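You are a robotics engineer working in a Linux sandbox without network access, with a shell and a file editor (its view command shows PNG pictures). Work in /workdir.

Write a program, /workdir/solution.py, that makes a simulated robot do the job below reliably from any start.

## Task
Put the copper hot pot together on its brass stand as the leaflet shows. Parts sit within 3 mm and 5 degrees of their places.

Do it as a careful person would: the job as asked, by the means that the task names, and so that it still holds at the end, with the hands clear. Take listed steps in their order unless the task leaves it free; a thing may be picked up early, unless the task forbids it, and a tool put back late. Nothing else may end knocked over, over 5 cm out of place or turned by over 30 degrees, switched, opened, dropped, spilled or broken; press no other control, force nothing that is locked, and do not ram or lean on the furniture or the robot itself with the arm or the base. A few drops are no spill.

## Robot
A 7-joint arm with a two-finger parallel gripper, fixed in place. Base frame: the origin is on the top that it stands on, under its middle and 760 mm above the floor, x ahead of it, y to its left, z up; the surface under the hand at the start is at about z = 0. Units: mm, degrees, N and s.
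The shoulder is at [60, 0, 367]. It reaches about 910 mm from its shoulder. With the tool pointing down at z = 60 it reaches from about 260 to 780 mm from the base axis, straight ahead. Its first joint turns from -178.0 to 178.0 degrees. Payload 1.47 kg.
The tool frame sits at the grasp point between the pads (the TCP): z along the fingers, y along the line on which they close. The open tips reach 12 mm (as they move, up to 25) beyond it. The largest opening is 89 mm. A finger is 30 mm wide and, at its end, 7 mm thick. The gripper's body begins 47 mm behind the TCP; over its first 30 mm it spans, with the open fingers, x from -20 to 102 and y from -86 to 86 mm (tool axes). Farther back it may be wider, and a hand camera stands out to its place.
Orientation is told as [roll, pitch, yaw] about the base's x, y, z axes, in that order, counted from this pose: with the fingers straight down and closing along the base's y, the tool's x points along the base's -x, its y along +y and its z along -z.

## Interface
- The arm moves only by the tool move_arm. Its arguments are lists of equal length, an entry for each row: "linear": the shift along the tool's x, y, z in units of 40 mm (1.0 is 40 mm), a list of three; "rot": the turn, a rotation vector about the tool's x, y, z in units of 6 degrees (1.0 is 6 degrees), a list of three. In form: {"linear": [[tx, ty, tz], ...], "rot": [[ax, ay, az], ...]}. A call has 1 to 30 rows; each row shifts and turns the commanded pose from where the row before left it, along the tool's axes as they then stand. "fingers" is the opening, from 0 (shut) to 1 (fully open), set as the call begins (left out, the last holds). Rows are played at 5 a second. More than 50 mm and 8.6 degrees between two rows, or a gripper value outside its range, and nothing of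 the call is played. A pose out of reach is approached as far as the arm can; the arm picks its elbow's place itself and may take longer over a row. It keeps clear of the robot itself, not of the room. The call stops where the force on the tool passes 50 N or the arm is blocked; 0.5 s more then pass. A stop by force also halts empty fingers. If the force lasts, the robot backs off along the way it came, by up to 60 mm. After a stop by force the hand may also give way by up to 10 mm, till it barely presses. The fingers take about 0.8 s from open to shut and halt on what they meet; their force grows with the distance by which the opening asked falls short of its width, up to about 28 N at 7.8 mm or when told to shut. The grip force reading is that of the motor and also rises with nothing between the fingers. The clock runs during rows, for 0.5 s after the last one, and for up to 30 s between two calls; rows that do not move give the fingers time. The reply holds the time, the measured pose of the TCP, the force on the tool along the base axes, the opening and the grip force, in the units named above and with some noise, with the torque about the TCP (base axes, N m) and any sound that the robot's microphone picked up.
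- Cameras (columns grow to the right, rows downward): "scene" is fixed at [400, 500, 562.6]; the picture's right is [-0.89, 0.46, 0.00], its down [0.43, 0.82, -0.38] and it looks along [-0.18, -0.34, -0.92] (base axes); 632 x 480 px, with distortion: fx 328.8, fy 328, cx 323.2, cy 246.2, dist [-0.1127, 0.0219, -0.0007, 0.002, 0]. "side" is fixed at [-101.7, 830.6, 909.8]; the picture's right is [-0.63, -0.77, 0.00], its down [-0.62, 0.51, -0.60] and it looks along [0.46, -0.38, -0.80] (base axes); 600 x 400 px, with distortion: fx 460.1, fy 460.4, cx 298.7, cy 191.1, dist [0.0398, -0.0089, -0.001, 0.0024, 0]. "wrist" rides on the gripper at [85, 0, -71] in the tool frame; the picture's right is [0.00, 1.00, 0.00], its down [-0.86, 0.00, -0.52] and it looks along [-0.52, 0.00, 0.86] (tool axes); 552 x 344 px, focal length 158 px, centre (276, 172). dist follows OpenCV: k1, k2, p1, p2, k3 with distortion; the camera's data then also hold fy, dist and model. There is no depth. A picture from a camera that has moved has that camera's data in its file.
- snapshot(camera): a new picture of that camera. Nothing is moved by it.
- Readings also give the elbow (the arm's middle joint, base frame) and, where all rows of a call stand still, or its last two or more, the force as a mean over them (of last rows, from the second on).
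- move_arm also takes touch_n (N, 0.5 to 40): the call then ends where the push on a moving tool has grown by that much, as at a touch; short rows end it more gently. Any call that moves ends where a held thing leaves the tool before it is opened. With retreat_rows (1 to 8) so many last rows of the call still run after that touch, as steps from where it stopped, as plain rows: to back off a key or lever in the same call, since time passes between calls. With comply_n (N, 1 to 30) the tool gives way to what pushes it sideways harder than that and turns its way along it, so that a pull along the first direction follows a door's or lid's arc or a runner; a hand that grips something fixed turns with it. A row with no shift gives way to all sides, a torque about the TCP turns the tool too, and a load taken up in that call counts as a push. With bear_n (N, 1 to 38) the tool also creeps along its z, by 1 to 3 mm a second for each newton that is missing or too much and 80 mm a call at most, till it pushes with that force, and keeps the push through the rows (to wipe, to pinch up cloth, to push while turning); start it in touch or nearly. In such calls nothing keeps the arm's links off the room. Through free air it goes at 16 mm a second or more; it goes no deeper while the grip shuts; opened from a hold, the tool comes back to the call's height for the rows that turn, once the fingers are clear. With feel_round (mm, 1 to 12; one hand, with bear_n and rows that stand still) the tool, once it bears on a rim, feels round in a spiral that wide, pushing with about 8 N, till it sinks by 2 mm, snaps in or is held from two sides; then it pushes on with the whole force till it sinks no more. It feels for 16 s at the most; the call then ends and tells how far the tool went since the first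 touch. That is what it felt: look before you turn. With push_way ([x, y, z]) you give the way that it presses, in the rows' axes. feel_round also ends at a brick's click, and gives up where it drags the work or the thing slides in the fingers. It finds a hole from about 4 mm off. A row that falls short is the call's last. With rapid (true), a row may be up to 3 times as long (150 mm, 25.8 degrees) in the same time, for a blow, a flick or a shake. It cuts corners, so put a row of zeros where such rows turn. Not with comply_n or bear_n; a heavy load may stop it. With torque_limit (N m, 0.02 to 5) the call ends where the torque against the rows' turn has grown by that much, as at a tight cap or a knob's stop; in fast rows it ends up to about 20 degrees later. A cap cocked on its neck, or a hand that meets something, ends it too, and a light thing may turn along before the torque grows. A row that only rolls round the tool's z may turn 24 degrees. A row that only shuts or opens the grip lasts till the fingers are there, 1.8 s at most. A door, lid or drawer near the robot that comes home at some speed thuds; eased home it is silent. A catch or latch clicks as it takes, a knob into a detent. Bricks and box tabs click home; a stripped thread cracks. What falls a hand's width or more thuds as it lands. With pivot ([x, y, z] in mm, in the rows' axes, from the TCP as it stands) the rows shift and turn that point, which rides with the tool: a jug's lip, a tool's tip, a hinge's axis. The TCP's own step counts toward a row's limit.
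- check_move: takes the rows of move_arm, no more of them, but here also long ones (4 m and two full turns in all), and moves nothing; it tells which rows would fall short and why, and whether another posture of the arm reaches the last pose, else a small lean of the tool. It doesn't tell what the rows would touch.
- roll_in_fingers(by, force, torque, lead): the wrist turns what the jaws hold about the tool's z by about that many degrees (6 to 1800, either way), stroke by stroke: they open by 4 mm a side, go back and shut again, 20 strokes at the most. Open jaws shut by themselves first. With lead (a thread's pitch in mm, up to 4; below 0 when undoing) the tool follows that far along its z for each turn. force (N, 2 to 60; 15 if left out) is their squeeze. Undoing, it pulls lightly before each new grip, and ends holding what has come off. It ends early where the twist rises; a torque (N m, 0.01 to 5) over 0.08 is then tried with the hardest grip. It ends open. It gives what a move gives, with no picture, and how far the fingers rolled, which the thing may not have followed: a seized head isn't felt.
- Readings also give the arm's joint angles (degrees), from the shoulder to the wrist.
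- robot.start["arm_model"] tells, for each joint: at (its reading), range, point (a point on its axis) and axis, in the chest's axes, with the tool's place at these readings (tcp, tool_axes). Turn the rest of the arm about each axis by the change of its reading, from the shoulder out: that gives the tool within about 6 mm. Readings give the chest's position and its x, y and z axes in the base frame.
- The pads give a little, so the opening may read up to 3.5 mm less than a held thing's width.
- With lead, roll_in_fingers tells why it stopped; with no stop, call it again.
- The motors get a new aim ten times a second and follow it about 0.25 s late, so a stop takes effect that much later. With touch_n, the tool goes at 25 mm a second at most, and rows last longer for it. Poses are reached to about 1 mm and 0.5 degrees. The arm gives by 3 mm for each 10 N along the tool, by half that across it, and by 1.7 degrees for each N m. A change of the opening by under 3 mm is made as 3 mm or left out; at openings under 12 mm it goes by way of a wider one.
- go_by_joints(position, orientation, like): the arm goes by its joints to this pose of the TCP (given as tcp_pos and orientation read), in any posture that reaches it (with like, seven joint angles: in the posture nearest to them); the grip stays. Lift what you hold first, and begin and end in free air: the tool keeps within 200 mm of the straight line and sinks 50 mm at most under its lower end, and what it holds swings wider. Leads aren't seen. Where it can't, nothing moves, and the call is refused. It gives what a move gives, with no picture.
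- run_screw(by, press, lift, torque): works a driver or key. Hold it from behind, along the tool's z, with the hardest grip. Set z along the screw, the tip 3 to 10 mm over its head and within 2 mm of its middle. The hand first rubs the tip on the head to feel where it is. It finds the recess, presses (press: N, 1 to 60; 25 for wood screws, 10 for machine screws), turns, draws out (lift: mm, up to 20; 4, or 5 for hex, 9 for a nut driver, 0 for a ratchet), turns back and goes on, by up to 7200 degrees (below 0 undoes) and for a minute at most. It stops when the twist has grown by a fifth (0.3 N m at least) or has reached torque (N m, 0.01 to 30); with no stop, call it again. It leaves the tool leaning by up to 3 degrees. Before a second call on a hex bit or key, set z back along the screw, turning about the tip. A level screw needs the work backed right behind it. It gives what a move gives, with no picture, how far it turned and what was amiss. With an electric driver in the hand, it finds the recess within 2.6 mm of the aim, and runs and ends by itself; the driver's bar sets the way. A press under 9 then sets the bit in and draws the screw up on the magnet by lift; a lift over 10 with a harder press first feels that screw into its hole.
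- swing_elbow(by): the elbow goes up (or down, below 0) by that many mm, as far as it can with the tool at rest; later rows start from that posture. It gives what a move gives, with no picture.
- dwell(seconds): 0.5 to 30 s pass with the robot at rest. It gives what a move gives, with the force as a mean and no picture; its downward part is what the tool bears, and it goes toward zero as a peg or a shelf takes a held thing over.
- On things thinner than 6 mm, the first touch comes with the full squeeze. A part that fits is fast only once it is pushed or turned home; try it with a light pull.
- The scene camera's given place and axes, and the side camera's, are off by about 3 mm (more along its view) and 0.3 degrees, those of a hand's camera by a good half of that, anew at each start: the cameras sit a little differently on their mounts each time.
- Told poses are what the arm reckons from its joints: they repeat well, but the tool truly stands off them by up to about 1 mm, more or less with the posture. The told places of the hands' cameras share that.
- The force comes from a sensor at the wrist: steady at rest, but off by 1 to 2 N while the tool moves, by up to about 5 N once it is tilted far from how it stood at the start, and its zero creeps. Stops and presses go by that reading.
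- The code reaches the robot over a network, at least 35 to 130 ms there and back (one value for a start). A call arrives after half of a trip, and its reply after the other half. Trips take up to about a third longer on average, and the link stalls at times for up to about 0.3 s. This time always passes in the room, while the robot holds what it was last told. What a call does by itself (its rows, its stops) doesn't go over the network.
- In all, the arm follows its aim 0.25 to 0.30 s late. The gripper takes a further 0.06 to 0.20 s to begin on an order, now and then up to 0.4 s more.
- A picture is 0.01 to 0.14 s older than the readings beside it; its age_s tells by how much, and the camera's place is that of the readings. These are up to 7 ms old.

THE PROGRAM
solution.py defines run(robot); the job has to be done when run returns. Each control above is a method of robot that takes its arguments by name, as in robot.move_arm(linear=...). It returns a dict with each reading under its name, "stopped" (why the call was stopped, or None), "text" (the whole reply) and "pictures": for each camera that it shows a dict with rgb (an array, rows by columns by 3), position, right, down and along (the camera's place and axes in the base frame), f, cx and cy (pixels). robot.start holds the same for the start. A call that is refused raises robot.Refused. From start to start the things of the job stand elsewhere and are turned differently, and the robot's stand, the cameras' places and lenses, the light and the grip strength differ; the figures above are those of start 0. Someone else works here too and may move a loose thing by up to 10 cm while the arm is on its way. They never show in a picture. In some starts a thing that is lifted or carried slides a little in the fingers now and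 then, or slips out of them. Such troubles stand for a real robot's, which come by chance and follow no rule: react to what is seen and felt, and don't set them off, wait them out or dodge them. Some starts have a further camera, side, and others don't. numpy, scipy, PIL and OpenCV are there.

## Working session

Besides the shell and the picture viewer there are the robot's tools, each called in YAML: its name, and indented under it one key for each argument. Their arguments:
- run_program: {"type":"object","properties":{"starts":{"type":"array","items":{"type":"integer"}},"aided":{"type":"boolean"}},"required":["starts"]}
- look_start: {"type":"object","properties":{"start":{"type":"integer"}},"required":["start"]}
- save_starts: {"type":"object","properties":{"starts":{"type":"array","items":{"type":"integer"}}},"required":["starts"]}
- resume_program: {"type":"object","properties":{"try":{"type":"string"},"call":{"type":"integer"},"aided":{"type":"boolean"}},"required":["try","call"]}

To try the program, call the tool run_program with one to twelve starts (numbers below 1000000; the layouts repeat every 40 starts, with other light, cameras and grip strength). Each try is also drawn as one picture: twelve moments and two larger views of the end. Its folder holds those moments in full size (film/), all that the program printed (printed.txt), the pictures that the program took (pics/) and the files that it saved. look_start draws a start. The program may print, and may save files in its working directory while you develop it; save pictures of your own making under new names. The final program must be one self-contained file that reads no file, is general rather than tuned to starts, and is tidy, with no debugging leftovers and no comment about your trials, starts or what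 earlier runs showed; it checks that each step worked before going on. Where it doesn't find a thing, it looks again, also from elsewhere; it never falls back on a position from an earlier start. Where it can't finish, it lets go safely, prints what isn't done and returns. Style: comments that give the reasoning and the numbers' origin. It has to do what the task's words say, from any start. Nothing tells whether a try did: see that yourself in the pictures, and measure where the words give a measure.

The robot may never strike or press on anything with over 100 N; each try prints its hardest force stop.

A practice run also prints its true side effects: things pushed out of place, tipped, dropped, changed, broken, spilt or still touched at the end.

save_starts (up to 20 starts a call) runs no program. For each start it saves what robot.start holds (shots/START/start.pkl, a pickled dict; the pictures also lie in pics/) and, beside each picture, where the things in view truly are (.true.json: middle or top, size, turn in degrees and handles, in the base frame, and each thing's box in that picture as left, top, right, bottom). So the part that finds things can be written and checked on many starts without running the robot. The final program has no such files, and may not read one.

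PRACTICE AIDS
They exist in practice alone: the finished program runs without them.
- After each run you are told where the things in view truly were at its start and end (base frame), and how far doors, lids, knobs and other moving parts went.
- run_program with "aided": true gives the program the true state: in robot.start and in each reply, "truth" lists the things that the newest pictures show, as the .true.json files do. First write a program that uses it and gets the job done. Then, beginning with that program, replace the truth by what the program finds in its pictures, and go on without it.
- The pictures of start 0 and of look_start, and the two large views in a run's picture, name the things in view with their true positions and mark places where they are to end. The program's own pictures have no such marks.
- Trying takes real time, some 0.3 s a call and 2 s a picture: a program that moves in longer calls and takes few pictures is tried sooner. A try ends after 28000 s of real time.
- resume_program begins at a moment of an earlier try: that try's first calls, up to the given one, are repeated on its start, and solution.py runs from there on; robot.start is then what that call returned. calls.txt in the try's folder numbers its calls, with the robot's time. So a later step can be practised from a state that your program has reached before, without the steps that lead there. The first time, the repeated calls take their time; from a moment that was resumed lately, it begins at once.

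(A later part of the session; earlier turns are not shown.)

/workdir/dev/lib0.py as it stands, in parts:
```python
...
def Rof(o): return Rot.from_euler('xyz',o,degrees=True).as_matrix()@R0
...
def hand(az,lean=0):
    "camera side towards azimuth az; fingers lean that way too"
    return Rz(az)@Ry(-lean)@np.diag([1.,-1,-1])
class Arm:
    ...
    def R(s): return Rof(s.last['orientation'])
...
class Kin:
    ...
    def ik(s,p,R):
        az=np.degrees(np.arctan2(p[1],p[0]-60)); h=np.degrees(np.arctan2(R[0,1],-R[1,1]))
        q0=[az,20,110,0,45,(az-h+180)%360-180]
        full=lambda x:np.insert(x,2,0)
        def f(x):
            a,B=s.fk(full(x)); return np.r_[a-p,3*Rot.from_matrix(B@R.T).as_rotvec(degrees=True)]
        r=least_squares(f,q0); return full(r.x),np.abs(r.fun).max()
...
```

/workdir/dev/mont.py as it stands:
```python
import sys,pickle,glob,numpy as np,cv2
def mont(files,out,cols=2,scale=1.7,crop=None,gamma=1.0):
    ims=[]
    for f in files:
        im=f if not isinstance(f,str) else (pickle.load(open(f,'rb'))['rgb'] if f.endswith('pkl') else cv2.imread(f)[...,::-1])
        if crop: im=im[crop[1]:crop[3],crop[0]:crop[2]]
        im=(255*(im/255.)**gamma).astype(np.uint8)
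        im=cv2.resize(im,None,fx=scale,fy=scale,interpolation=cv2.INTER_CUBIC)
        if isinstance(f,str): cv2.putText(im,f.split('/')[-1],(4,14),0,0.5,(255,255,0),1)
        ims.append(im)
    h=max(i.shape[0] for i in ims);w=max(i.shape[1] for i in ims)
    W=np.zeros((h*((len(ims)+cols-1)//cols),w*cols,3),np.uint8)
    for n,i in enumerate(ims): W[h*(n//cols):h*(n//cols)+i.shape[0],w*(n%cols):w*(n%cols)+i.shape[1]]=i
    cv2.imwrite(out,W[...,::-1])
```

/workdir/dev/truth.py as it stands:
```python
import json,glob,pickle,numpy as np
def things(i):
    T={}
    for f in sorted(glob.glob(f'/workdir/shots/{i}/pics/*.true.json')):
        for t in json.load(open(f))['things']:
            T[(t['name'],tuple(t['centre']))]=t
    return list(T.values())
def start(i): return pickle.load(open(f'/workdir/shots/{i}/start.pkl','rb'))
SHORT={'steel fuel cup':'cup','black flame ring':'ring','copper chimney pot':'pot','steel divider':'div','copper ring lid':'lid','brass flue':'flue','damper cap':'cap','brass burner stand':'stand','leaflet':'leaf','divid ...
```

View /tmp/b.png

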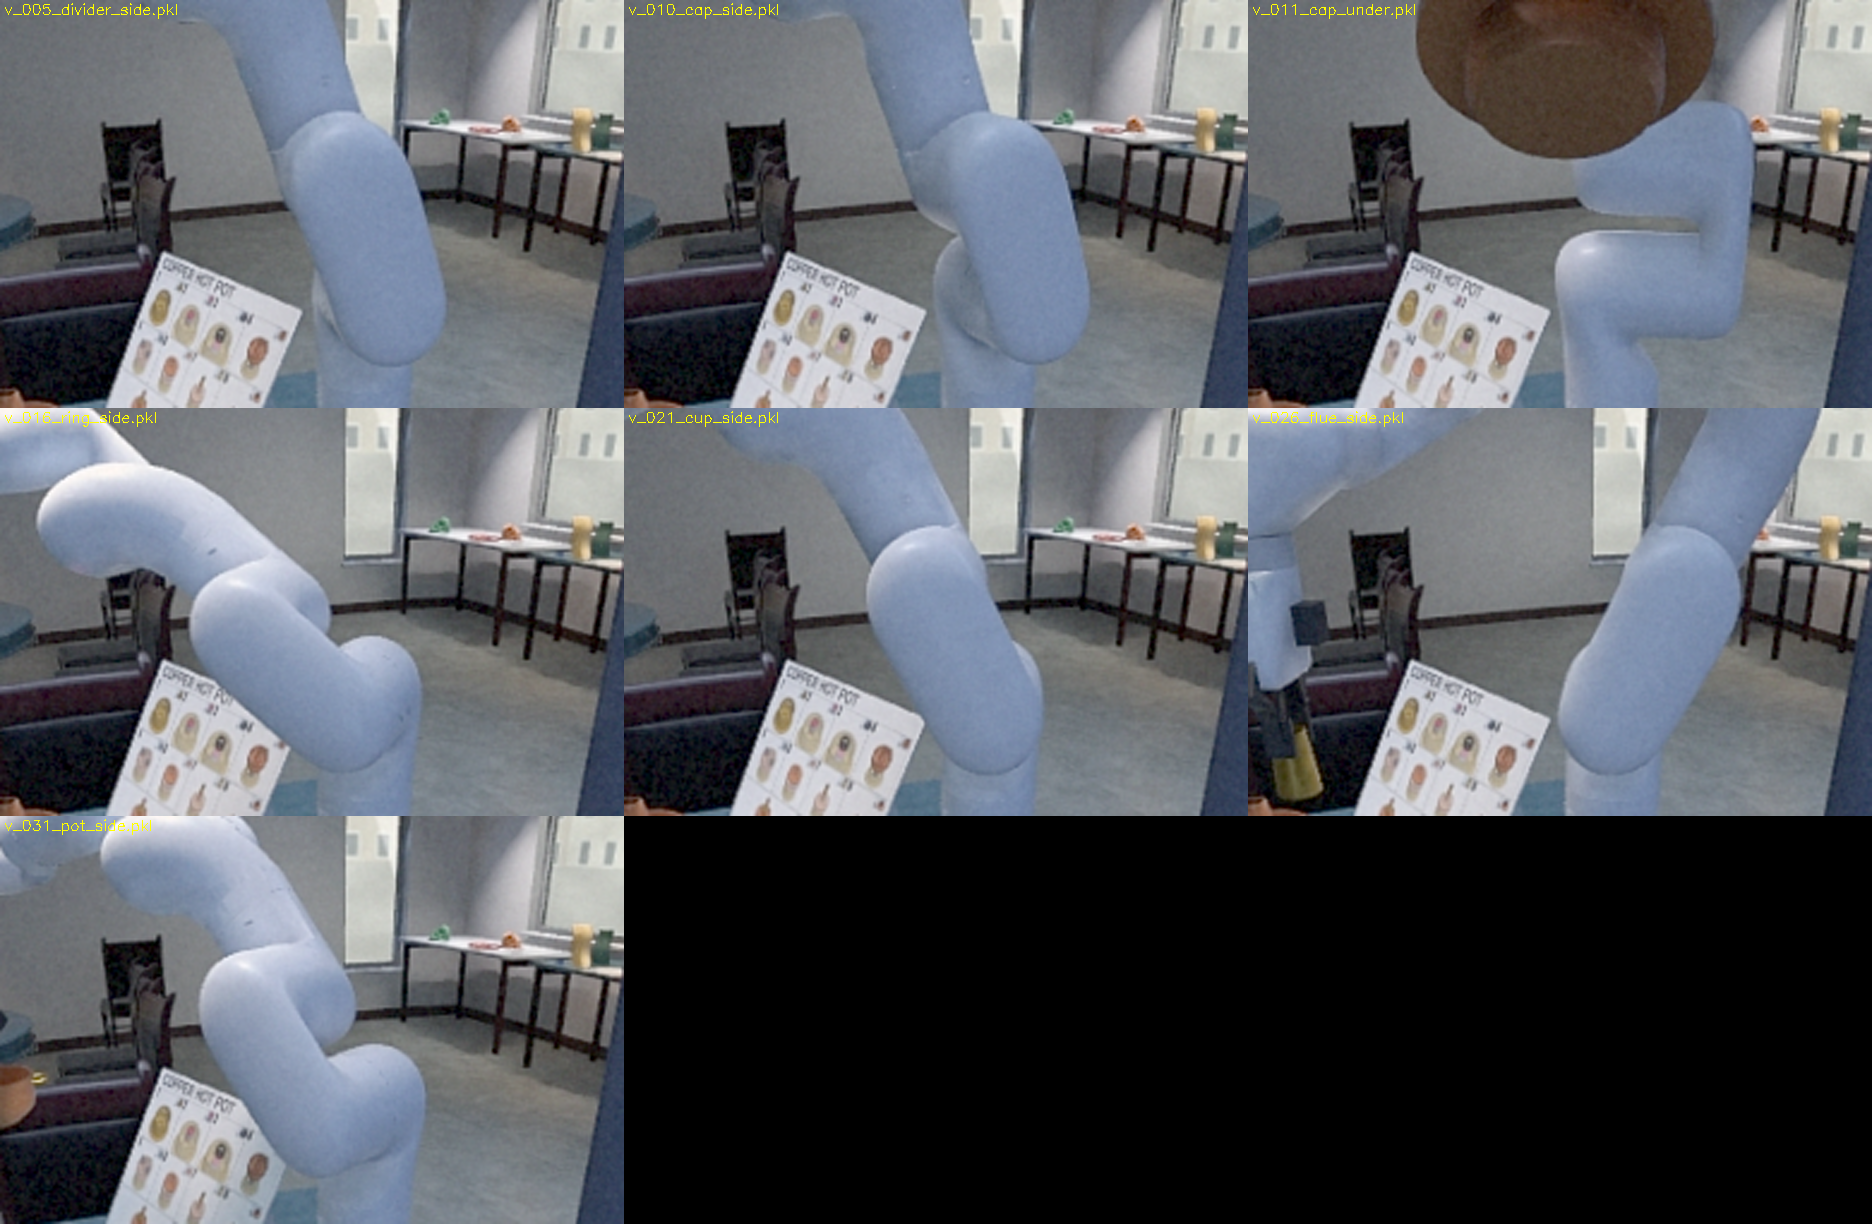

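```bash
cd /workdir; sed -i 's/,150)/,165)/g; s/45,160)/45,170)/; s/55,230)/55,245)/; s/P=C\[.position.\]+d\*dist/P=C["position"]-[0,0,25 if n!="pot" else 15]+d*dist/' dev/e3.py
cat >> dev/lib0.py <<'E'
_log=open('log.txt','w')
_print=print
def print(*a): _print(*a,file=_log,flush=True)
E
cat dev/lib0.py dev/e3.py > solution.py
cd /tmp; python3 - <<'E'
import sys; sys.path.insert(0,'/workdir/dev')
import lib0,truth,numpy as np
s=truth.start(9);K=lib0.Kin(s);C=s['pictures']['scene'];d=C['along']*[1,1,0]; d/=np.linalg.norm(d)
for dist,dz in ((165,10),(245,54)):
    print(K.ik(C['position']+d*dist+[0,0,dz],lib0.hand(65)))
E
```

```text
(array([ 6.15127372e+01,  3.67769274e+01,  0.00000000e+00,  2.29151554e+01,
       -1.16017774e-03,  1.17103334e+02, -3.48452088e+00]), np.float64(8.434626068148043))
(array([ 6.08815170e+01,  2.34700974e+01,  0.00000000e+00,  3.42369294e+01,
        4.59899942e-04,  1.22287803e+02, -4.11399570e+00]), np.float64(4.547473508864641e-13))
```

run_program:
  starts: [9]
  aided: true

```text
start 9: the program ran to its end; ended at 167 s after 132 calls; force stops 0; side effects: none; picture: runs/008_start9/film.png
truly, at the start (base frame, mm): steel fuel cup middle [589.0, -310.0, 15.0], turned 157.0 degrees; black flame ring middle [561.0, -463.0, 10.0], turned -85.0 degrees; copper chimney pot middle [398.0, -557.0, 56.0], turned 87.0 degrees; steel divider middle [612.0, -165.0, 27.0], turned -90.0 degrees; steel divider middle [564.0, -164.0, 27.0], turned 90.0 degrees; copper ring lid middle [403.0, -13.0, 19.0], turned 99.0 degrees; brass flue middle [350.0, -163.0, 33.0], turned 47.0 degrees; damper cap middle [635.0, -3.0, 15.0], turned 14.0 degrees; leaflet middle [109.0, -456.0, 133.0], turned 101.0 degrees; brass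 burner stand middle [454.0, -296.0, 29.0], turned 85.0 degrees
truly, at the end (base frame, mm): steel fuel cup middle [589.0, -311.0, 15.0], turned 157.0 degrees; black flame ring middle [561.0, -463.0, 10.0], turned -85.0 degrees; copper chimney pot middle [404.0, -565.0, 56.0], turned 76.0 degrees; steel divider middle [611.0, -164.0, 27.0], turned -90.0 degrees; steel divider middle [563.0, -164.0, 27.0], turned 90.0 degrees; copper ring lid middle [403.0, -13.0, 19.0], turned 99.0 degrees; brass flue middle [412.0, -149.0, 33.0], turned 47.0 degrees; damper cap middle [628.0, -7.0, 15.0], turned 14.0 degrees; leaflet middle [109.0, -456.0, 133.0], turned 101.0 degrees; brass burner stand middle [454.0, -296.0, 29.0], turned 85.0 degrees
```

```bash
cd /workdir; grep -E "^\{|refus|left|stopped" runs/008_start9/log.txt -h| cut -c1-200; cd dev; python3 -c "
from mont import *
g=lambda p:sorted(glob.glob('../runs/008_start9/v_*'+p+'*'))
ims=[]
for f in g('_side'):
    d=pickle.load(open(f,'rb')); n=f.split('_')[-2]
    t=min([t for t in d['truth'] if t['name'].endswith(n)],key=lambda t:-t['centre'][2])
    a=d['along']*[1,1,0];a/=np.linalg.norm(a); u=np.cross(a,[0,0,1])
    W,H,s=(45,45,7) if n!='pot' else (90,90,3.5)
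    gx,gz=np.meshgrid(np.arange(-W,W,1/s),np.arange(2*H-10,-10,-1/s))
    o=np.array([*t['centre'][:2],t['centre'][2]-t['size'][2]/2])
    P=o+gx[...,None]*u+gz[...,None]*[0,0,1]-d['position']
    X=P@np.array([d['right'],d['down'],d['along']]).T
    uv=cv2.projectPoints(X.reshape(-1,3),np.zeros(3),np.zeros(3),np.array([[d['f'],0,d['cx']-.5],[0,d['fy'],d['cy']-.5],[0,0,1]]),d['dist'])[0].reshape(*gx.shape,2).astype(np.float32)
    im=cv2.remap(d['rgb'],uv[...,0],uv[...,1],cv2.INTER_CUBIC)
    im=(255*(im/255.)**.6).astype(np.uint8)
    for x in range(-90,91,10):
        for z in range(0,170,10):
            cv2.circle(im,(int((x+W)*s),int((2*H-10-z)*s)),1,(0,255,0) if x and z else (255,0,0),-1)
    ims.append(im)
mont(ims,'/tmp/b.png',3,1)
"
```

```text
refused it found no way there; nothing moved [ 62.  37.   0.  23.  -0. 117.  86.] 8.177622484416595
{'name': 'steel divider', 'centre': [612.0, -163.0, 297.0], 'size': [52.0, 3.0, 41.0], 'yaw': -90.0, 'tilt': 0, 'foot_top_z': [276.0, 317.0]} [ 612.  -164.   330.1]
go [ 612. -165.   61.] err [-0.7  0.1 10.7] [0.4 0.1 0. ] stopped in row 1: the force on the tool changed by as much as was asked; the commanded pose now lies on the row's line, as far along as the to
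go [635.  -3. 330.] err [-0.5  0.8 -1.1] [0. 0. 0.] stopped in row 11: the held thing left the tool; the commanded pose is now the measured one [-0.6, 20.3, 0.4, 90.3, -0.1, 69.5, 0.3] [0.4, -0.1, -0.
refused it found no way there; nothing moved [ 62.  38.   0.  23.  -0. 117.  -4.] 5.603629719491102
{'name': 'damper cap', 'centre': [627.0, -5.0, 15.0], 'size': [42.0, 42.0, 30.0], 'yaw': 14.0, 'tilt': 0, 'foot_top_z': [0.0, 30.0]} [634.5  -2.2 328.9]
{'name': 'damper cap', 'centre': [627.0, -5.0, 15.0], 'size': [42.0, 42.0, 30.0], 'yaw': 14.0, 'tilt': 0, 'foot_top_z': [0.0, 30.0]} [330.8 500.2 562.7]
refused it found no way there; nothing moved [ 62.  38.   0.  23.  -0. 117.  -4.] 5.603629719491102
go [635.  -3.  40.] err [-0.3  0.5 14.4] [ 0.1 -0.2  0.1] stopped in row 1: the force on the tool changed by as much as was asked; the commanded pose now lies on the row's line, as far along as the to
refused it found no way there; nothing moved [ 62.  38.   0.  23.  -0. 118.  -4.] 3.3708289820955866
{'name': 'black flame ring', 'centre': [561.0, -465.0, 312.0], 'size': [52.0, 52.0, 20.0], 'yaw': -85.0, 'tilt': 0, 'foot_top_z': [302.0, 322.0]} [ 560.6 -464.5  328.9]
go [ 561. -463.   27.] err [-0.2  0.6  0.1] [0.13 0.29 0.04] stopped in row 1: the force on the tool changed by as much as was asked; the commanded pose now lies on the row's line, as far along as the
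refused it found no way there; nothing moved [ 62.  38.   0.  23.  -0. 117.  -4.] 5.322958704639596
{'name': 'steel fuel cup', 'centre': [590.0, -309.0, 306.0], 'size': [44.0, 44.0, 30.0], 'yaw': 157.0, 'tilt': 0, 'foot_top_z': [291.0, 321.0]} [ 589.6 -308.9  329.5]
refused it found no way there; nothing moved [ 61.  38.   0.  23.  -0. 118.  -4.] 1.5297676143193135
{'name': 'brass flue', 'centre': [412.0, -149.0, 33.0], 'size': [46.0, 46.0, 66.0], 'yaw': 47.0, 'tilt': 0, 'foot_top_z': [0.0, 66.0]} [ 350.2 -162.7  329.4]
{'name': 'copper chimney pot', 'centre': [298.0, 426.0, 592.0], 'size': [164.0, 207.0, 112.0], 'yaw': -150.0, 'tilt': 1, 'foot_top_z': [534.0, 651.0]} [298.5 426.9 616.7]
go [ 398. -557.   79.] err [0.5 0.6 3.9] [-0.02  0.22  0.15] stopped in row 1: the force on the tool changed by as much as was asked; the commanded pose now lies on the row's line, as far along as the
```

View /tmp/b.png

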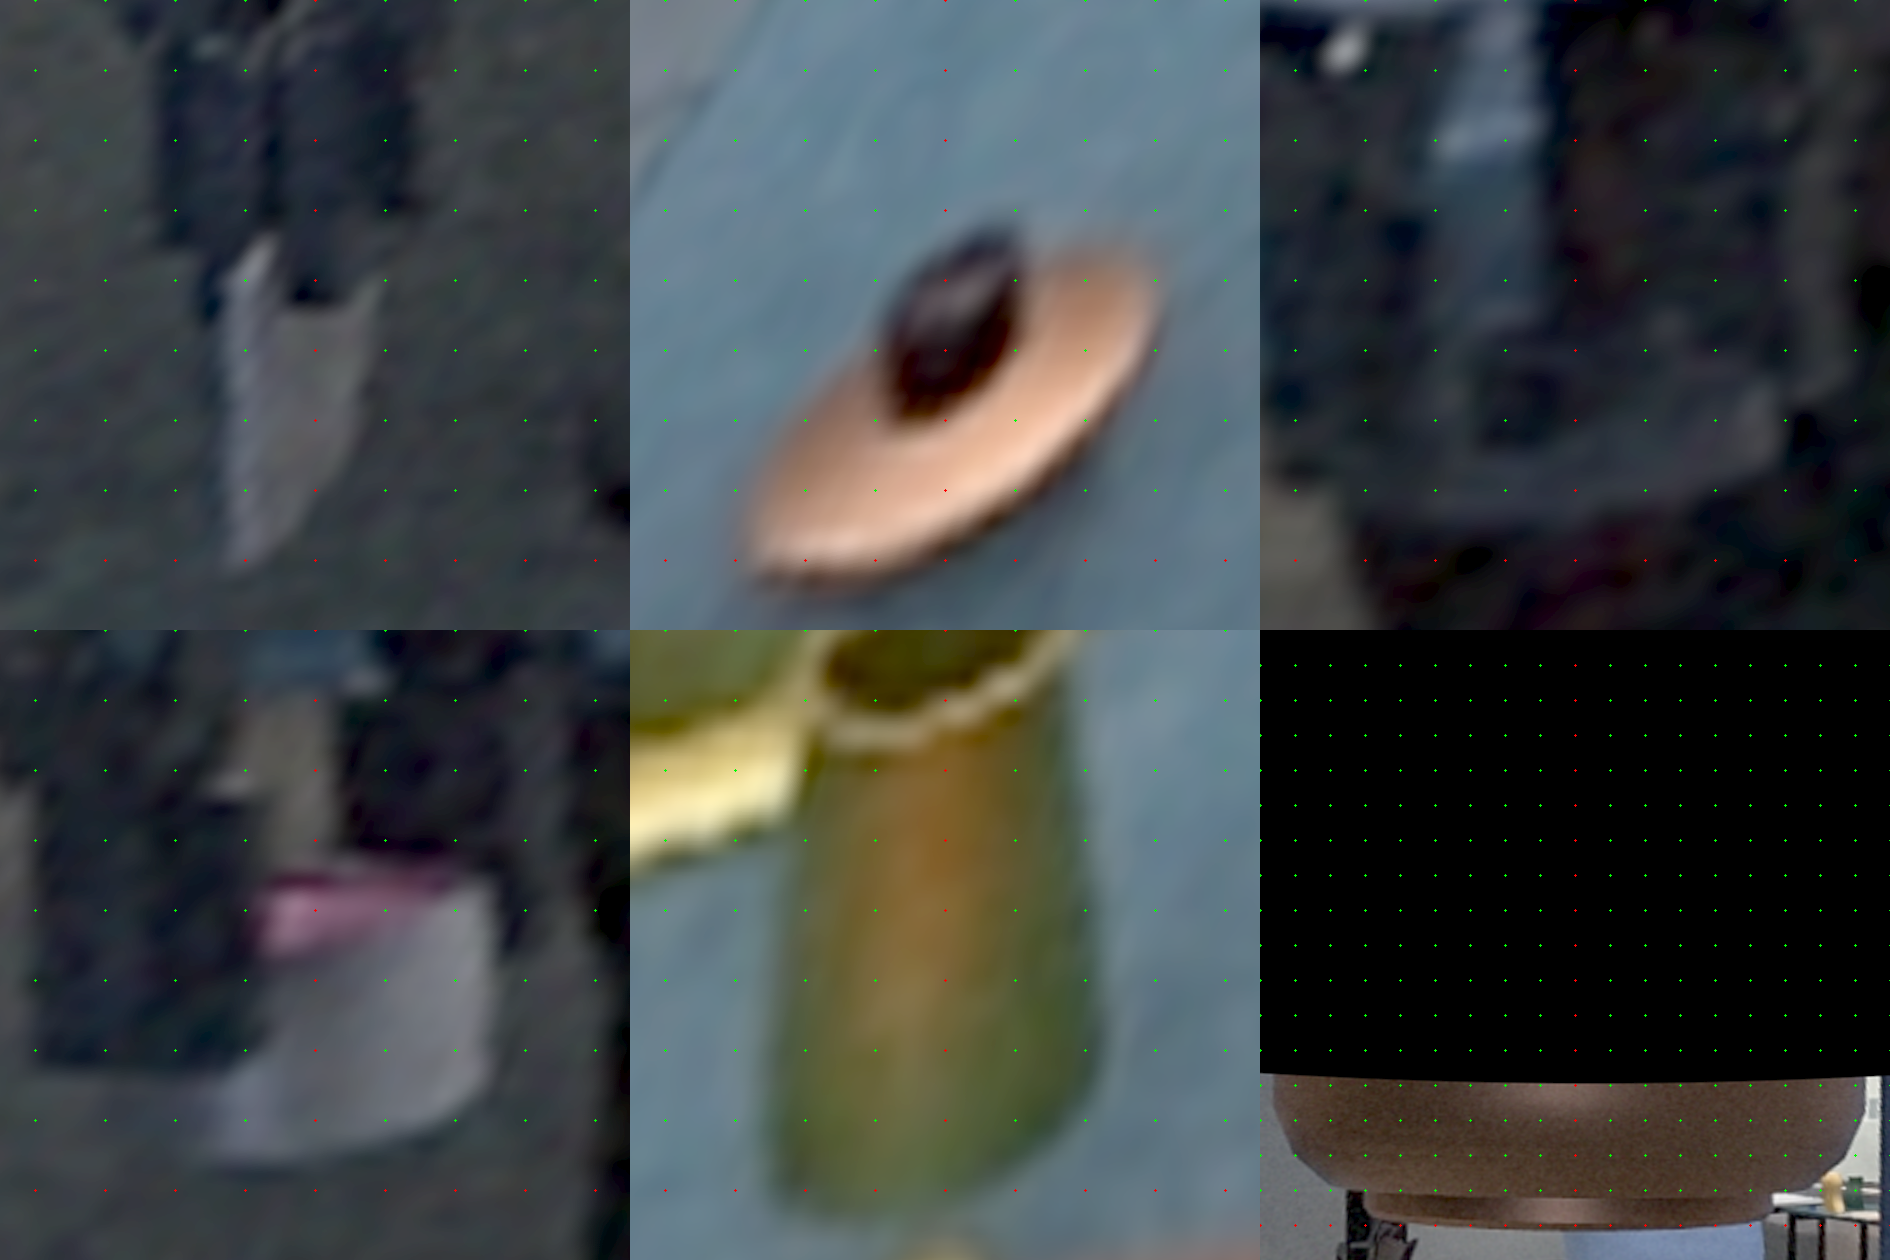

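```bash
cd /workdir; sed -i 's/,165)/,190)/g; s/45,170)/45,190),("lid",75,27,245)/; s/25 if n!="pot" else 15/25 if n!="pot" else 100/' dev/e3.py; cat dev/lib0.py dev/e3.py > solution.py
cd /tmp; python3 - <<'E'
import sys; sys.path.insert(0,'/workdir/dev')
import lib0,truth,numpy as np
s=truth.start(9);K=lib0.Kin(s);C=s['pictures']['scene'];d=C['along']*[1,1,0]; d/=np.linalg.norm(d)
for dist,dz in ((190,10),(245,54)):
    print(K.ik(C['position']+d*dist+[0,0,dz],lib0.hand(65)))
E
```

```text
(array([ 6.13352109e+01,  3.57455189e+01,  0.00000000e+00,  2.29152985e+01,
       -2.71587708e-04,  1.21024830e+02, -3.66094105e+00]), np.float64(0.8130942023198746))
(array([ 6.08815170e+01,  2.34700974e+01,  0.00000000e+00,  3.42369294e+01,
        4.59899942e-04,  1.22287803e+02, -4.11399570e+00]), np.float64(4.547473508864641e-13))
```

```bash
cd /workdir; sed -i 's/,190)/,205)/g' dev/e3.py; cat dev/lib0.py dev/e3.py > solution.py
```

```text
(no output)
```

run_program:
  starts: [9]
  aided: true

```text
start 9: the program ran to its end; ended at 213 s after 153 calls; force stops 0; side effects: none; picture: runs/009_start9/film.png
truly, at the start (base frame, mm): steel fuel cup middle [589.0, -310.0, 15.0], turned 157.0 degrees; black flame ring middle [561.0, -463.0, 10.0], turned -85.0 degrees; copper chimney pot middle [398.0, -557.0, 56.0], turned 87.0 degrees; steel divider middle [612.0, -165.0, 27.0], turned -90.0 degrees; steel divider middle [564.0, -164.0, 27.0], turned 90.0 degrees; copper ring lid middle [403.0, -13.0, 19.0], turned 99.0 degrees; brass flue middle [350.0, -163.0, 33.0], turned 47.0 degrees; damper cap middle [635.0, -3.0, 15.0], turned 14.0 degrees; leaflet middle [109.0, -456.0, 133.0], turned 101.0 degrees; brass burner stand middle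 [454.0, -296.0, 29.0], turned 85.0 degrees
truly, at the end (base frame, mm): steel fuel cup middle [590.0, -310.0, 15.0], turned 160.0 degrees; black flame ring middle [562.0, -463.0, 10.0], turned -85.0 degrees; copper chimney pot middle [403.0, -554.0, 56.0], turned 79.0 degrees; steel divider middle [612.0, -163.0, 27.0], turned -90.0 degrees; steel divider middle [564.0, -164.0, 27.0], turned 90.0 degrees; copper ring lid middle [404.0, -13.0, 19.0], turned 103.0 degrees; brass flue middle [352.0, -159.0, 33.0], turned 44.0 degrees; damper cap middle [616.0, 28.0, 15.0], turned 12.0 degrees; leaflet middle [109.0, -456.0, 133.0], turned 101.0 degrees; brass burner stand middle [454.0, -296.0, 29.0], turned 85.0 degrees
```

```bash
cd /workdir; grep -E "^\{|refus|left|stopped" runs/009_start9/log.txt -h| cut -c1-200; cd dev; python3 -c "
from mont import *
g=lambda p:sorted(glob.glob('../runs/009_start9/v_*'+p+'*'))
ims=[]
for f in g('_side'):
    d=pickle.load(open(f,'rb')); n=f.split('_')[-2]
    if n=='cup': continue
    t=min([t for t in d['truth'] if t['name'].endswith(n)],key=lambda t:-t['centre'][2])
    a=d['along']*[1,1,0];a/=np.linalg.norm(a); u=np.cross(a,[0,0,1])
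    W,H,s=(45,45,7) if n not in('pot','lid') else (90,90,3.5)
    gx,gz=np.meshgrid(np.arange(-W,W,1/s),np.arange(2*H-10,-10,-1/s))
    o=np.array([*t['centre'][:2],t['centre'][2]-t['size'][2]/2])
    P=o+gx[...,None]*u+gz[...,None]*[0,0,1]-d['position']
    X=P@np.array([d['right'],d['down'],d['along']]).T
    uv=cv2.projectPoints(X.reshape(-1,3),np.zeros(3),np.zeros(3),np.array([[d['f'],0,d['cx']-.5],[0,d['fy'],d['cy']-.5],[0,0,1]]),d['dist'])[0].reshape(*gx.shape,2).astype(np.float32)
    im=cv2.remap(d['rgb'],uv[...,0],uv[...,1],cv2.INTER_CUBIC)
    im=(255*(im/255.)**.6).astype(np.uint8)
    for x in range(-90,91,10):
        for z in range(0,170,10):
            cv2.circle(im,(int((x+W)*s),int((2*H-10-z)*s)),1,(0,255,0) if x and z else (255,0,0),-1)
    ims.append(im)
mont(ims,'/tmp/b.png',3,1)
"
```

```text
{'name': 'steel divider', 'centre': [313.0, 464.0, 537.0], 'size': [52.0, 3.0, 41.0], 'yaw': -25.0, 'tilt': 0, 'foot_top_z': [517.0, 558.0]} [313.6 463.8 571.4]
go [ 612. -165.   61.] err [0.3 0.7 4.7] [0.2 0.  0.2] stopped in row 1: the force on the tool changed by as much as was asked; the commanded pose now lies on the row's line, as far along as the tool 
go [635.  -3. 330.] err [-6.000e-01  1.000e-01 -1.274e+02] [0. 0. 0.] stopped in row 6: the held thing left the tool; the commanded pose is now the measured one [-0.6, 27.6, 0.2, 100.9, 0.0, 51.5, 0.1
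{'name': 'damper cap', 'centre': [618.0, 9.0, 15.0], 'size': [42.0, 42.0, 30.0], 'yaw': 13.0, 'tilt': 0, 'foot_top_z': [0.0, 30.0]} [314.3 464.2 562.7]
{'name': 'damper cap', 'centre': [618.0, 9.0, 15.0], 'size': [42.0, 42.0, 30.0], 'yaw': 13.0, 'tilt': 0, 'foot_top_z': [0.0, 30.0]} [314.3 463.8 562.2]
go [635.  -3.  40.] err [-0.9 -0.9 12.2] [ 0.1 -0.3 -0. ] stopped in row 1: the force on the tool changed by as much as was asked; the commanded pose now lies on the row's line, as far along as the to
{'name': 'black flame ring', 'centre': [315.0, 465.0, 537.0], 'size': [52.0, 52.0, 20.0], 'yaw': 23.0, 'tilt': 0, 'foot_top_z': [527.0, 547.0]} [314.4 463.8 554.8]
{'name': 'steel fuel cup', 'centre': [315.0, 465.0, 538.0], 'size': [44.0, 44.0, 30.0], 'yaw': -105.0, 'tilt': 1, 'foot_top_z': [523.0, 553.0]} [313.9 464.4 561.9]
go [ 589. -310.   39.] err [-0.4 -0.2  0.4] [0.14 0.04 0.27] stopped in row 1: the force on the tool changed by as much as was asked; the commanded pose now lies on the row's line, as far along as the
go [ 350. -163.  330.] err [ -0.5   1.2 -36.3] [ 0.04 -0.14  0.  ] stopped in row 9: the held thing left the tool; the commanded pose is now the measured one [-27.2, -25.2, -1.9, 146.9, -0.9, 58.1, 0.
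{'name': 'brass flue', 'centre': [351.0, -161.0, 33.0], 'size': [46.0, 46.0, 66.0], 'yaw': 43.0, 'tilt': 0, 'foot_top_z': [0.0, 66.0]} [314.4 464.  553.6]
go [ 350. -163.   69.] err [-0.3  0.2 21. ] [-0.26  0.15 -0.06] stopped in row 1: the force on the tool changed by as much as was asked; the commanded pose now lies on the row's line, as far along as 
{'name': 'copper ring lid', 'centre': [298.0, 428.0, 538.0], 'size': [164.0, 164.0, 37.0], 'yaw': 168.0, 'tilt': 1, 'foot_top_z': [517.0, 559.0]} [297.9 427.7 569.9]
go [403. -13.  51.] err [ 1.2 -0.1  2.7] [-0.1   0.1   0.07] stopped in row 1: the force on the tool changed by as much as was asked; the commanded pose now lies on the row's line, as far along as the
{'name': 'copper chimney pot', 'centre': [298.0, 428.0, 506.0], 'size': [164.0, 207.0, 112.0], 'yaw': -155.0, 'tilt': 3, 'foot_top_z': [443.0, 568.0]} [297.9 428.  531.1]
go [ 398. -557.   79.] err [-0.2 -0.2  3.7] [ 0.17  0.1  -0.05] stopped in row 1: the force on the tool changed by as much as was asked; the commanded pose now lies on the row's line, as far along as 
```

View /tmp/b.png

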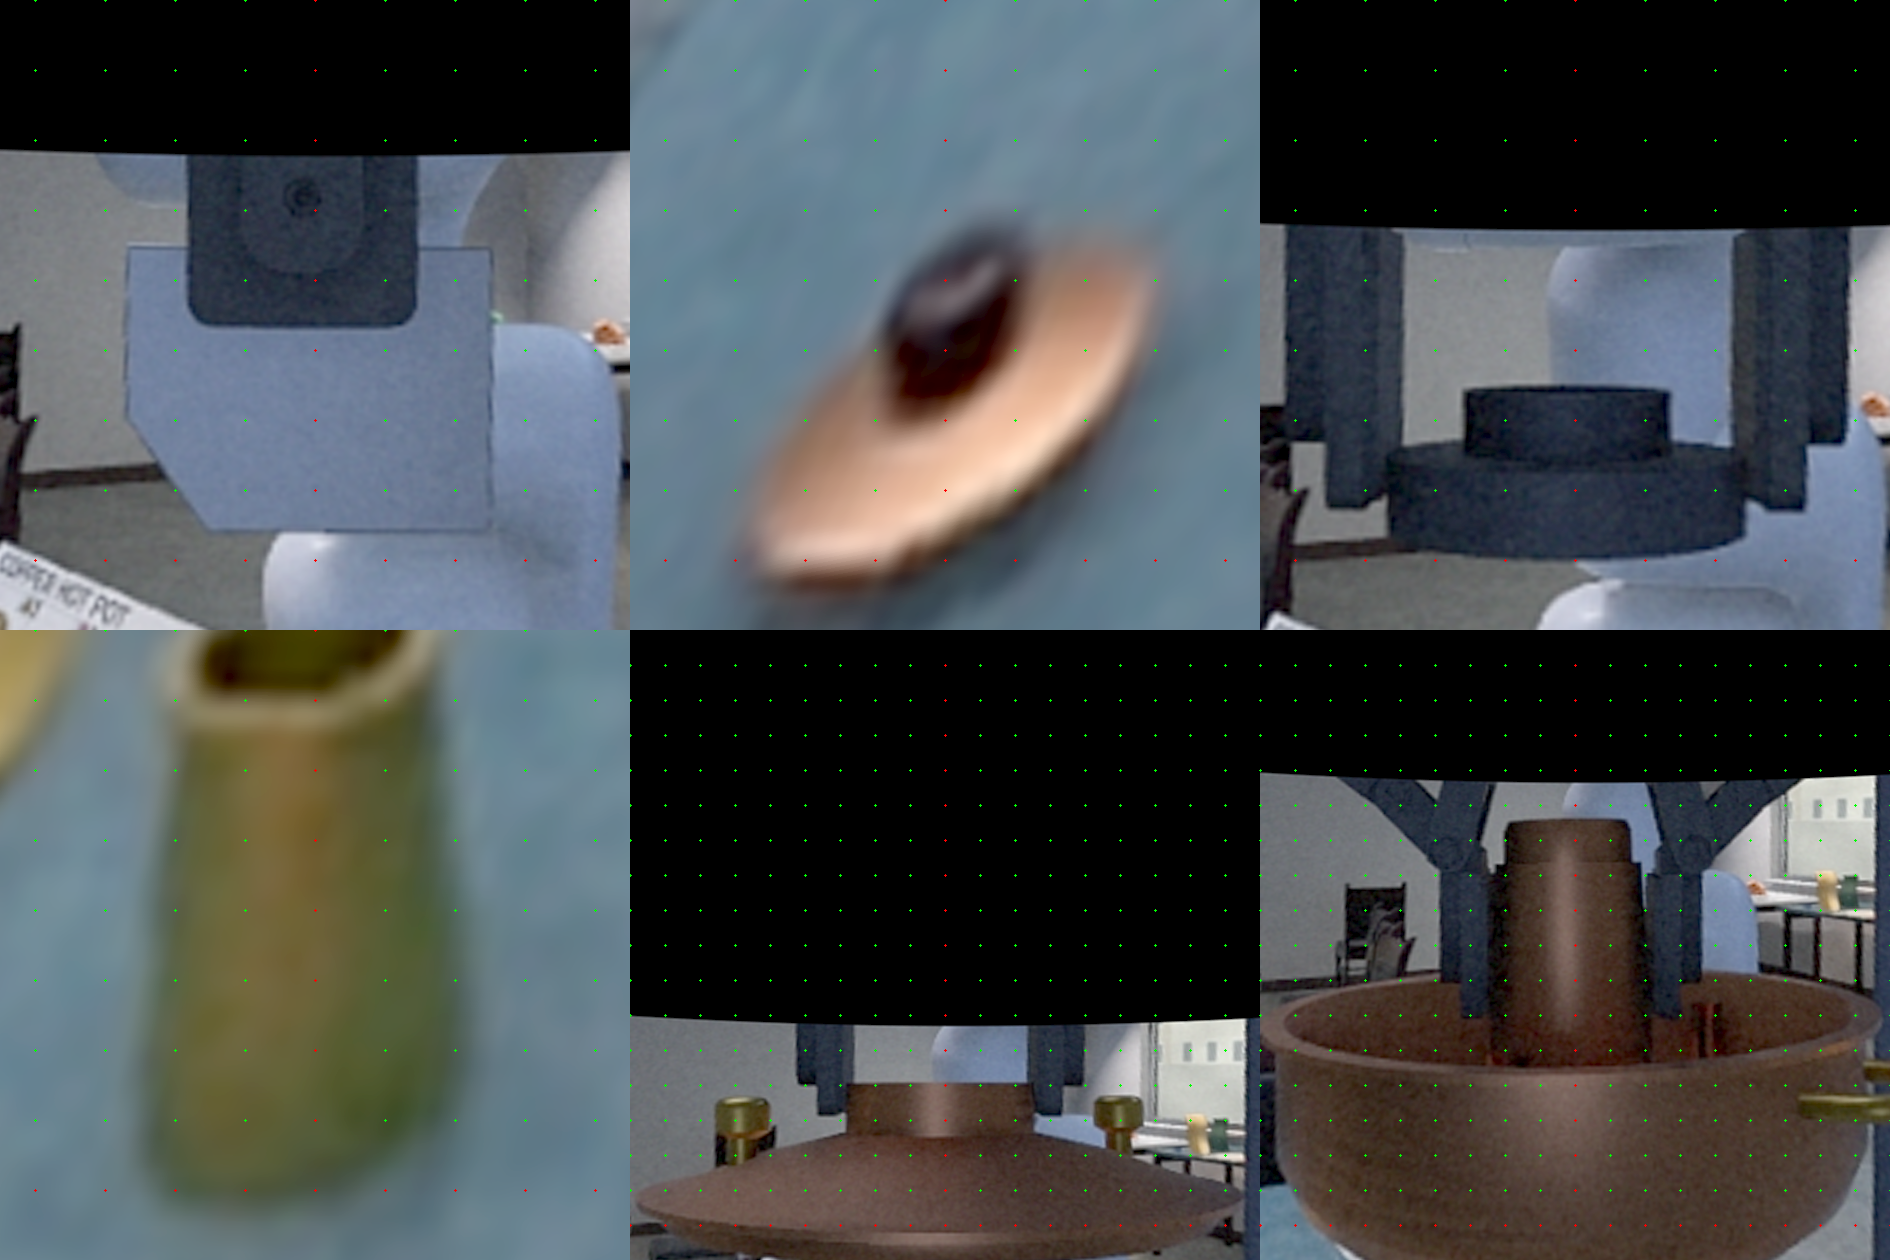

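```bash
cd /workdir; grep -E "^(go|J)" runs/009_start9/log.txt | head -14 | cut -c1-190; grep -E "^(go|J)" runs/005_start9/printed.txt | sed -n 5,17p | cut -c1-190; cd dev; python3 -c "
from truth import *; from mont import *
import lib0
A=[];ims=[]
for i in range(40):
    s=start(i); w=s['pictures']['wrist']; R=lib0.Rof(s['orientation'])
    M=R.T@np.array([w['right'],w['down'],w['along']]).T
    A.append(np.r_[R.T@(w['position']-s['tcp_pos']),np.degrees([M[0,0],M[2,0],np.arctan2(-M[0,2],M[2,2])])])
    ims.append(w['rgb'])
    D=[t for t in things(i) if t['name']=='steel divider']; o=np.subtract(D[0]['centre'],D[1]['centre']); print(round((D[0]['yaw']-np.degrees(np.arctan2(o[1],o[0])))%360),end=' ')
A=np.array(A);print(A.mean(0),A.std(0))
mont(ims[:16],'/tmp/a.png',8,5,(180,210,228,310),0.5)
"
```

```text
go [ 239.9 -269.1  380. ] err [-0.2  0.1 -1. ] [0. 0. 0.] None [-60.9, -30.5, 3.8, 136.5, 2.0, 73.9, 121.7] [0.5, -0.1, -0.2] 88.8 0.0 [] 1.2
J [ 454. -296.  380.] [-37.   3.   0. 105.   0.  72.   0.] 0.0 [-39.1, 2.9, 2.2, 104.7, -0.1, 72.4, 0.1] [0.3 0.1 0.2] None [0.4, -0.1, 0.2] 88.8 4.4
J [ 612. -165.  220.] [-17.  27.   0. 100.   0.  54.  73.] 0.0 [-14.7, 26.6, -2.2, 99.6, 1.0, 53.7, 72.8] [ 0.5 -0.2 -0.5] None [-0.2, 0.2, 0.1] 88.8 6.6
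go [ 612. -165.  101.] err [-0.3  0.6  0.4] [-0.   0.1 -0. ] None [-14.5, 38.4, -2.3, 102.3, 2.2, 39.4, 72.1] [0.1, 0.2, 0.1] 23.6 0.1 [] 9.4
go [ 612. -165.   61.] err [-0.5 -0.6 -0.5] [-0.1  0.1 -0.1] None [-16.1, 43.6, -0.6, 101.4, 0.6, 35.2, 73.0] [-0.2, 0.3, 0.1] 23.6 0.1 [] 11.6
go [ 612. -165.   91.] err [ 0.1  0.3 -0.4] [0. 0. 0.] None [-16.1, 39.7, -0.6, 102.1, 0.9, 38.3, 72.7] [0.3, 0.4, -0.6] 2.8 25.0 [] 15.9
go [ 612. -165.  330.] err [-0.4  0.   0.2] [0. 0. 0.] None [-14.9, 20.5, -2.3, 89.7, 1.0, 69.8, 72.7] [0.3, 0.0, -0.5] 2.8 24.5 [] 20.0
J [315. 464. 572.] [ 61.  24.   0.  42.   0. 113.  86.] 0.0 [59.9, 24.4, 2.6, 42.3, -1.1, 113.4, 86.6] [-1.   0.1 -0.1] None [0.4, 0.1, -0.8] 2.8 22.3
J [ 612. -165.  330.] [-17.  21.   0.  90.   0.  70.  73.] 0.0 [-15.7, 20.4, -1.2, 90.0, 0.5, 69.6, 72.8] [-0.4 -0.1  0.1] None [0.2, 0.2, -0.5] 2.8 24.8
go [ 612. -165.   81.] err [-0.2 -0.5 -0.2] [ 0.2  0.1 -0.3] None [-16.4, 40.9, -0.4, 101.9, 0.6, 37.3, 73.1] [-0.2, 0.2, -0.3] 2.8 25.3 [] 27.4
go [ 612. -165.   76.] err [0.4 0.  0.2] [-0.6 -0.1  0.2] None [-15.8, 41.4, -0.8, 102.1, 0.0, 36.2, 73.3] [0.5, 0.3, -0.4] 2.8 24.4 [] 28.2
go [ 612. -165.   61.] err [0.3 0.7 4.7] [0.2 0.  0.2] stopped in row 1: the force on the tool changed by as much as was asked; the commanded pose now lies on the row's line, as far along as
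go [ 612. -165.  220.] err [-0.6  0.7 -0.3] [0. 0. 0.] None [-15.4, 26.4, -1.5, 99.8, 1.1, 53.9, 72.5] [0.0, 0.0, -0.6] 24.0 0.0 [] 32.2
J [635.  -3. 220.] [ -0.  26.   0. 100.   0.  54.   0.] 0.0 [-0.3, 26.2, 0.1, 100.1, -0.2, 53.6, 0.4] [-0.2  0.5  0. ] None [0.1, -0.1, -0.2] 24.0 34.4
J [ 397. -573.  157.] [-59.  49.   0.  74.  -1.  57.  34.] 0.0 [-58.3, 48.7, -1.5, 73.9, 0.6, 56.6, 33.4] [-0.1  0.3 -0.2] None [-0.2, 0.3, 0.1] 88.8 10.0
J [ 400. -528.  139.] [-56.  35.   0. 107. -44.  23.  76.] 0.0 [-56.4, 35.4, 0.9, 106.6, -44.9, 22.9, 76.6] [ 0.3 -0.2  0.2] None [-0.4, 0.5, 0.1] 88.8 11.8
J [ 369. -555.  139.] [-66.  40.   0.  97.  40.  38. -94.] 0.0 [-66.5, 39.6, 0.4, 97.2, 39.4, 37.7, -93.7] [ 0.   0.1 -0.2] None [0.2, 0.2, -0.4] 88.8 15.9
J [ 414. -558.  157.] [-58.  48.   0.  75.   1.  56. -55.] 0.0 [-57.9, 47.9, 0.2, 75.2, 0.7, 56.2, -55.2] [ 0.2  0.6 -0.2] None [0.1, 0.7, 0.3] 88.8 17.5
J [ 409. -569.  157.] [-59.  49.   0.  73.   0.  57. -11.] 0.0 [-58.7, 49.2, 0.3, 73.0, -0.2, 56.8, -10.5] [ 0.  -0.   0.1] None [0.6, 0.2, -0.1] 88.8 19.4
J [ 456. -527.  158.] [-47.  53.   0.  66. -20.  67. -66.] 0.0 [-48.0, 53.5, 1.4, 65.5, -21.0, 67.9, -65.1] [ 0.7  0.3 -0.4] None [-0.2, 0.2, 0.3] 88.8 21.3
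J [ 395. -607.  156.] [-61.  57.   0.  58.   0.  64. -58.] 0.0 [-61.2, 57.2, 0.1, 58.5, 0.2, 64.2, -58.4] [ 0.2  0.3 -0.1] None [-0.2, 0.5, -0.4] 88.8 22.5
go [ 395.4 -606.9  101. ] err [-0.2 -0.5  0.2] [0. 0. 0.] None [-61.2, 62.2, 0.0, 58.6, 0.2, 59.0, -58.5] [0.2, 0.1, -0.2] 20.4 0.1 [] 25.3
go [ 395.4 -606.9  156. ] err [ 0.   0.4 -0.4] [-0.  -0.1 -0. ] None [-61.1, 57.1, 0.0, 58.7, 0.3, 64.0, -58.5] [0.5, -0.1, 0.0] 20.4 0.0 [] 26.4
J [ 401. -507.  156.] [ -56.   38.    0.   92.    0.   50. -143.] 0.0 [-55.8, 38.2, -0.3, 92.1, 0.1, 49.6, -143.2] [-0.4  0.3  0.3] None [0.1, 0.0, 0.0] 20.4 28.9
go [ 400.6 -507.1  101. ] err [ 0.9 -0.4 -0.1] [ 0.   0.  -0.1] None [-56.0, 44.2, -0.1, 91.9, 0.0, 43.8, -142.9] [0.2, 0.7, 0.2] 20.4 0.1 [] 29.9
go [ 400.6 -507.1  206. ] err [-0.8  0.1 -1.9] [ 0.1  -0.01 -0.  ] None [-56.3, 34.0, 0.2, 90.4, -0.3, 55.5, -142.9] [0.4, 0.2, -0.3] 20.4 0.0 [] 31.9
J [ 612. -165.  220.] [-17.  27.   0. 100.   0.  54.  73.] 0.0 [-14.5, 26.6, -2.5, 99.4, 1.3, 54.1, 72.3] [ 0.  -0.3  0. ] None [0.2, -0.3, 0.0] 20.4 37.7
270 270 270 270 269 270 270 270 270 271 270 270 269 270 269 270 271 270 270 270 270 270 269 270 270 270 270 270 270 269 270 270 271 270 271 269 270 270 270 269 [ 8.50904950e+01  1.24942447e-01 -7.09537362e+01 -1.17501693e-02
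 -7.12385089e-03  3.11416765e+01] [0.62678717 0.62975423 0.15784495 0.05725741 0.06739548 0.0665476 ]
```

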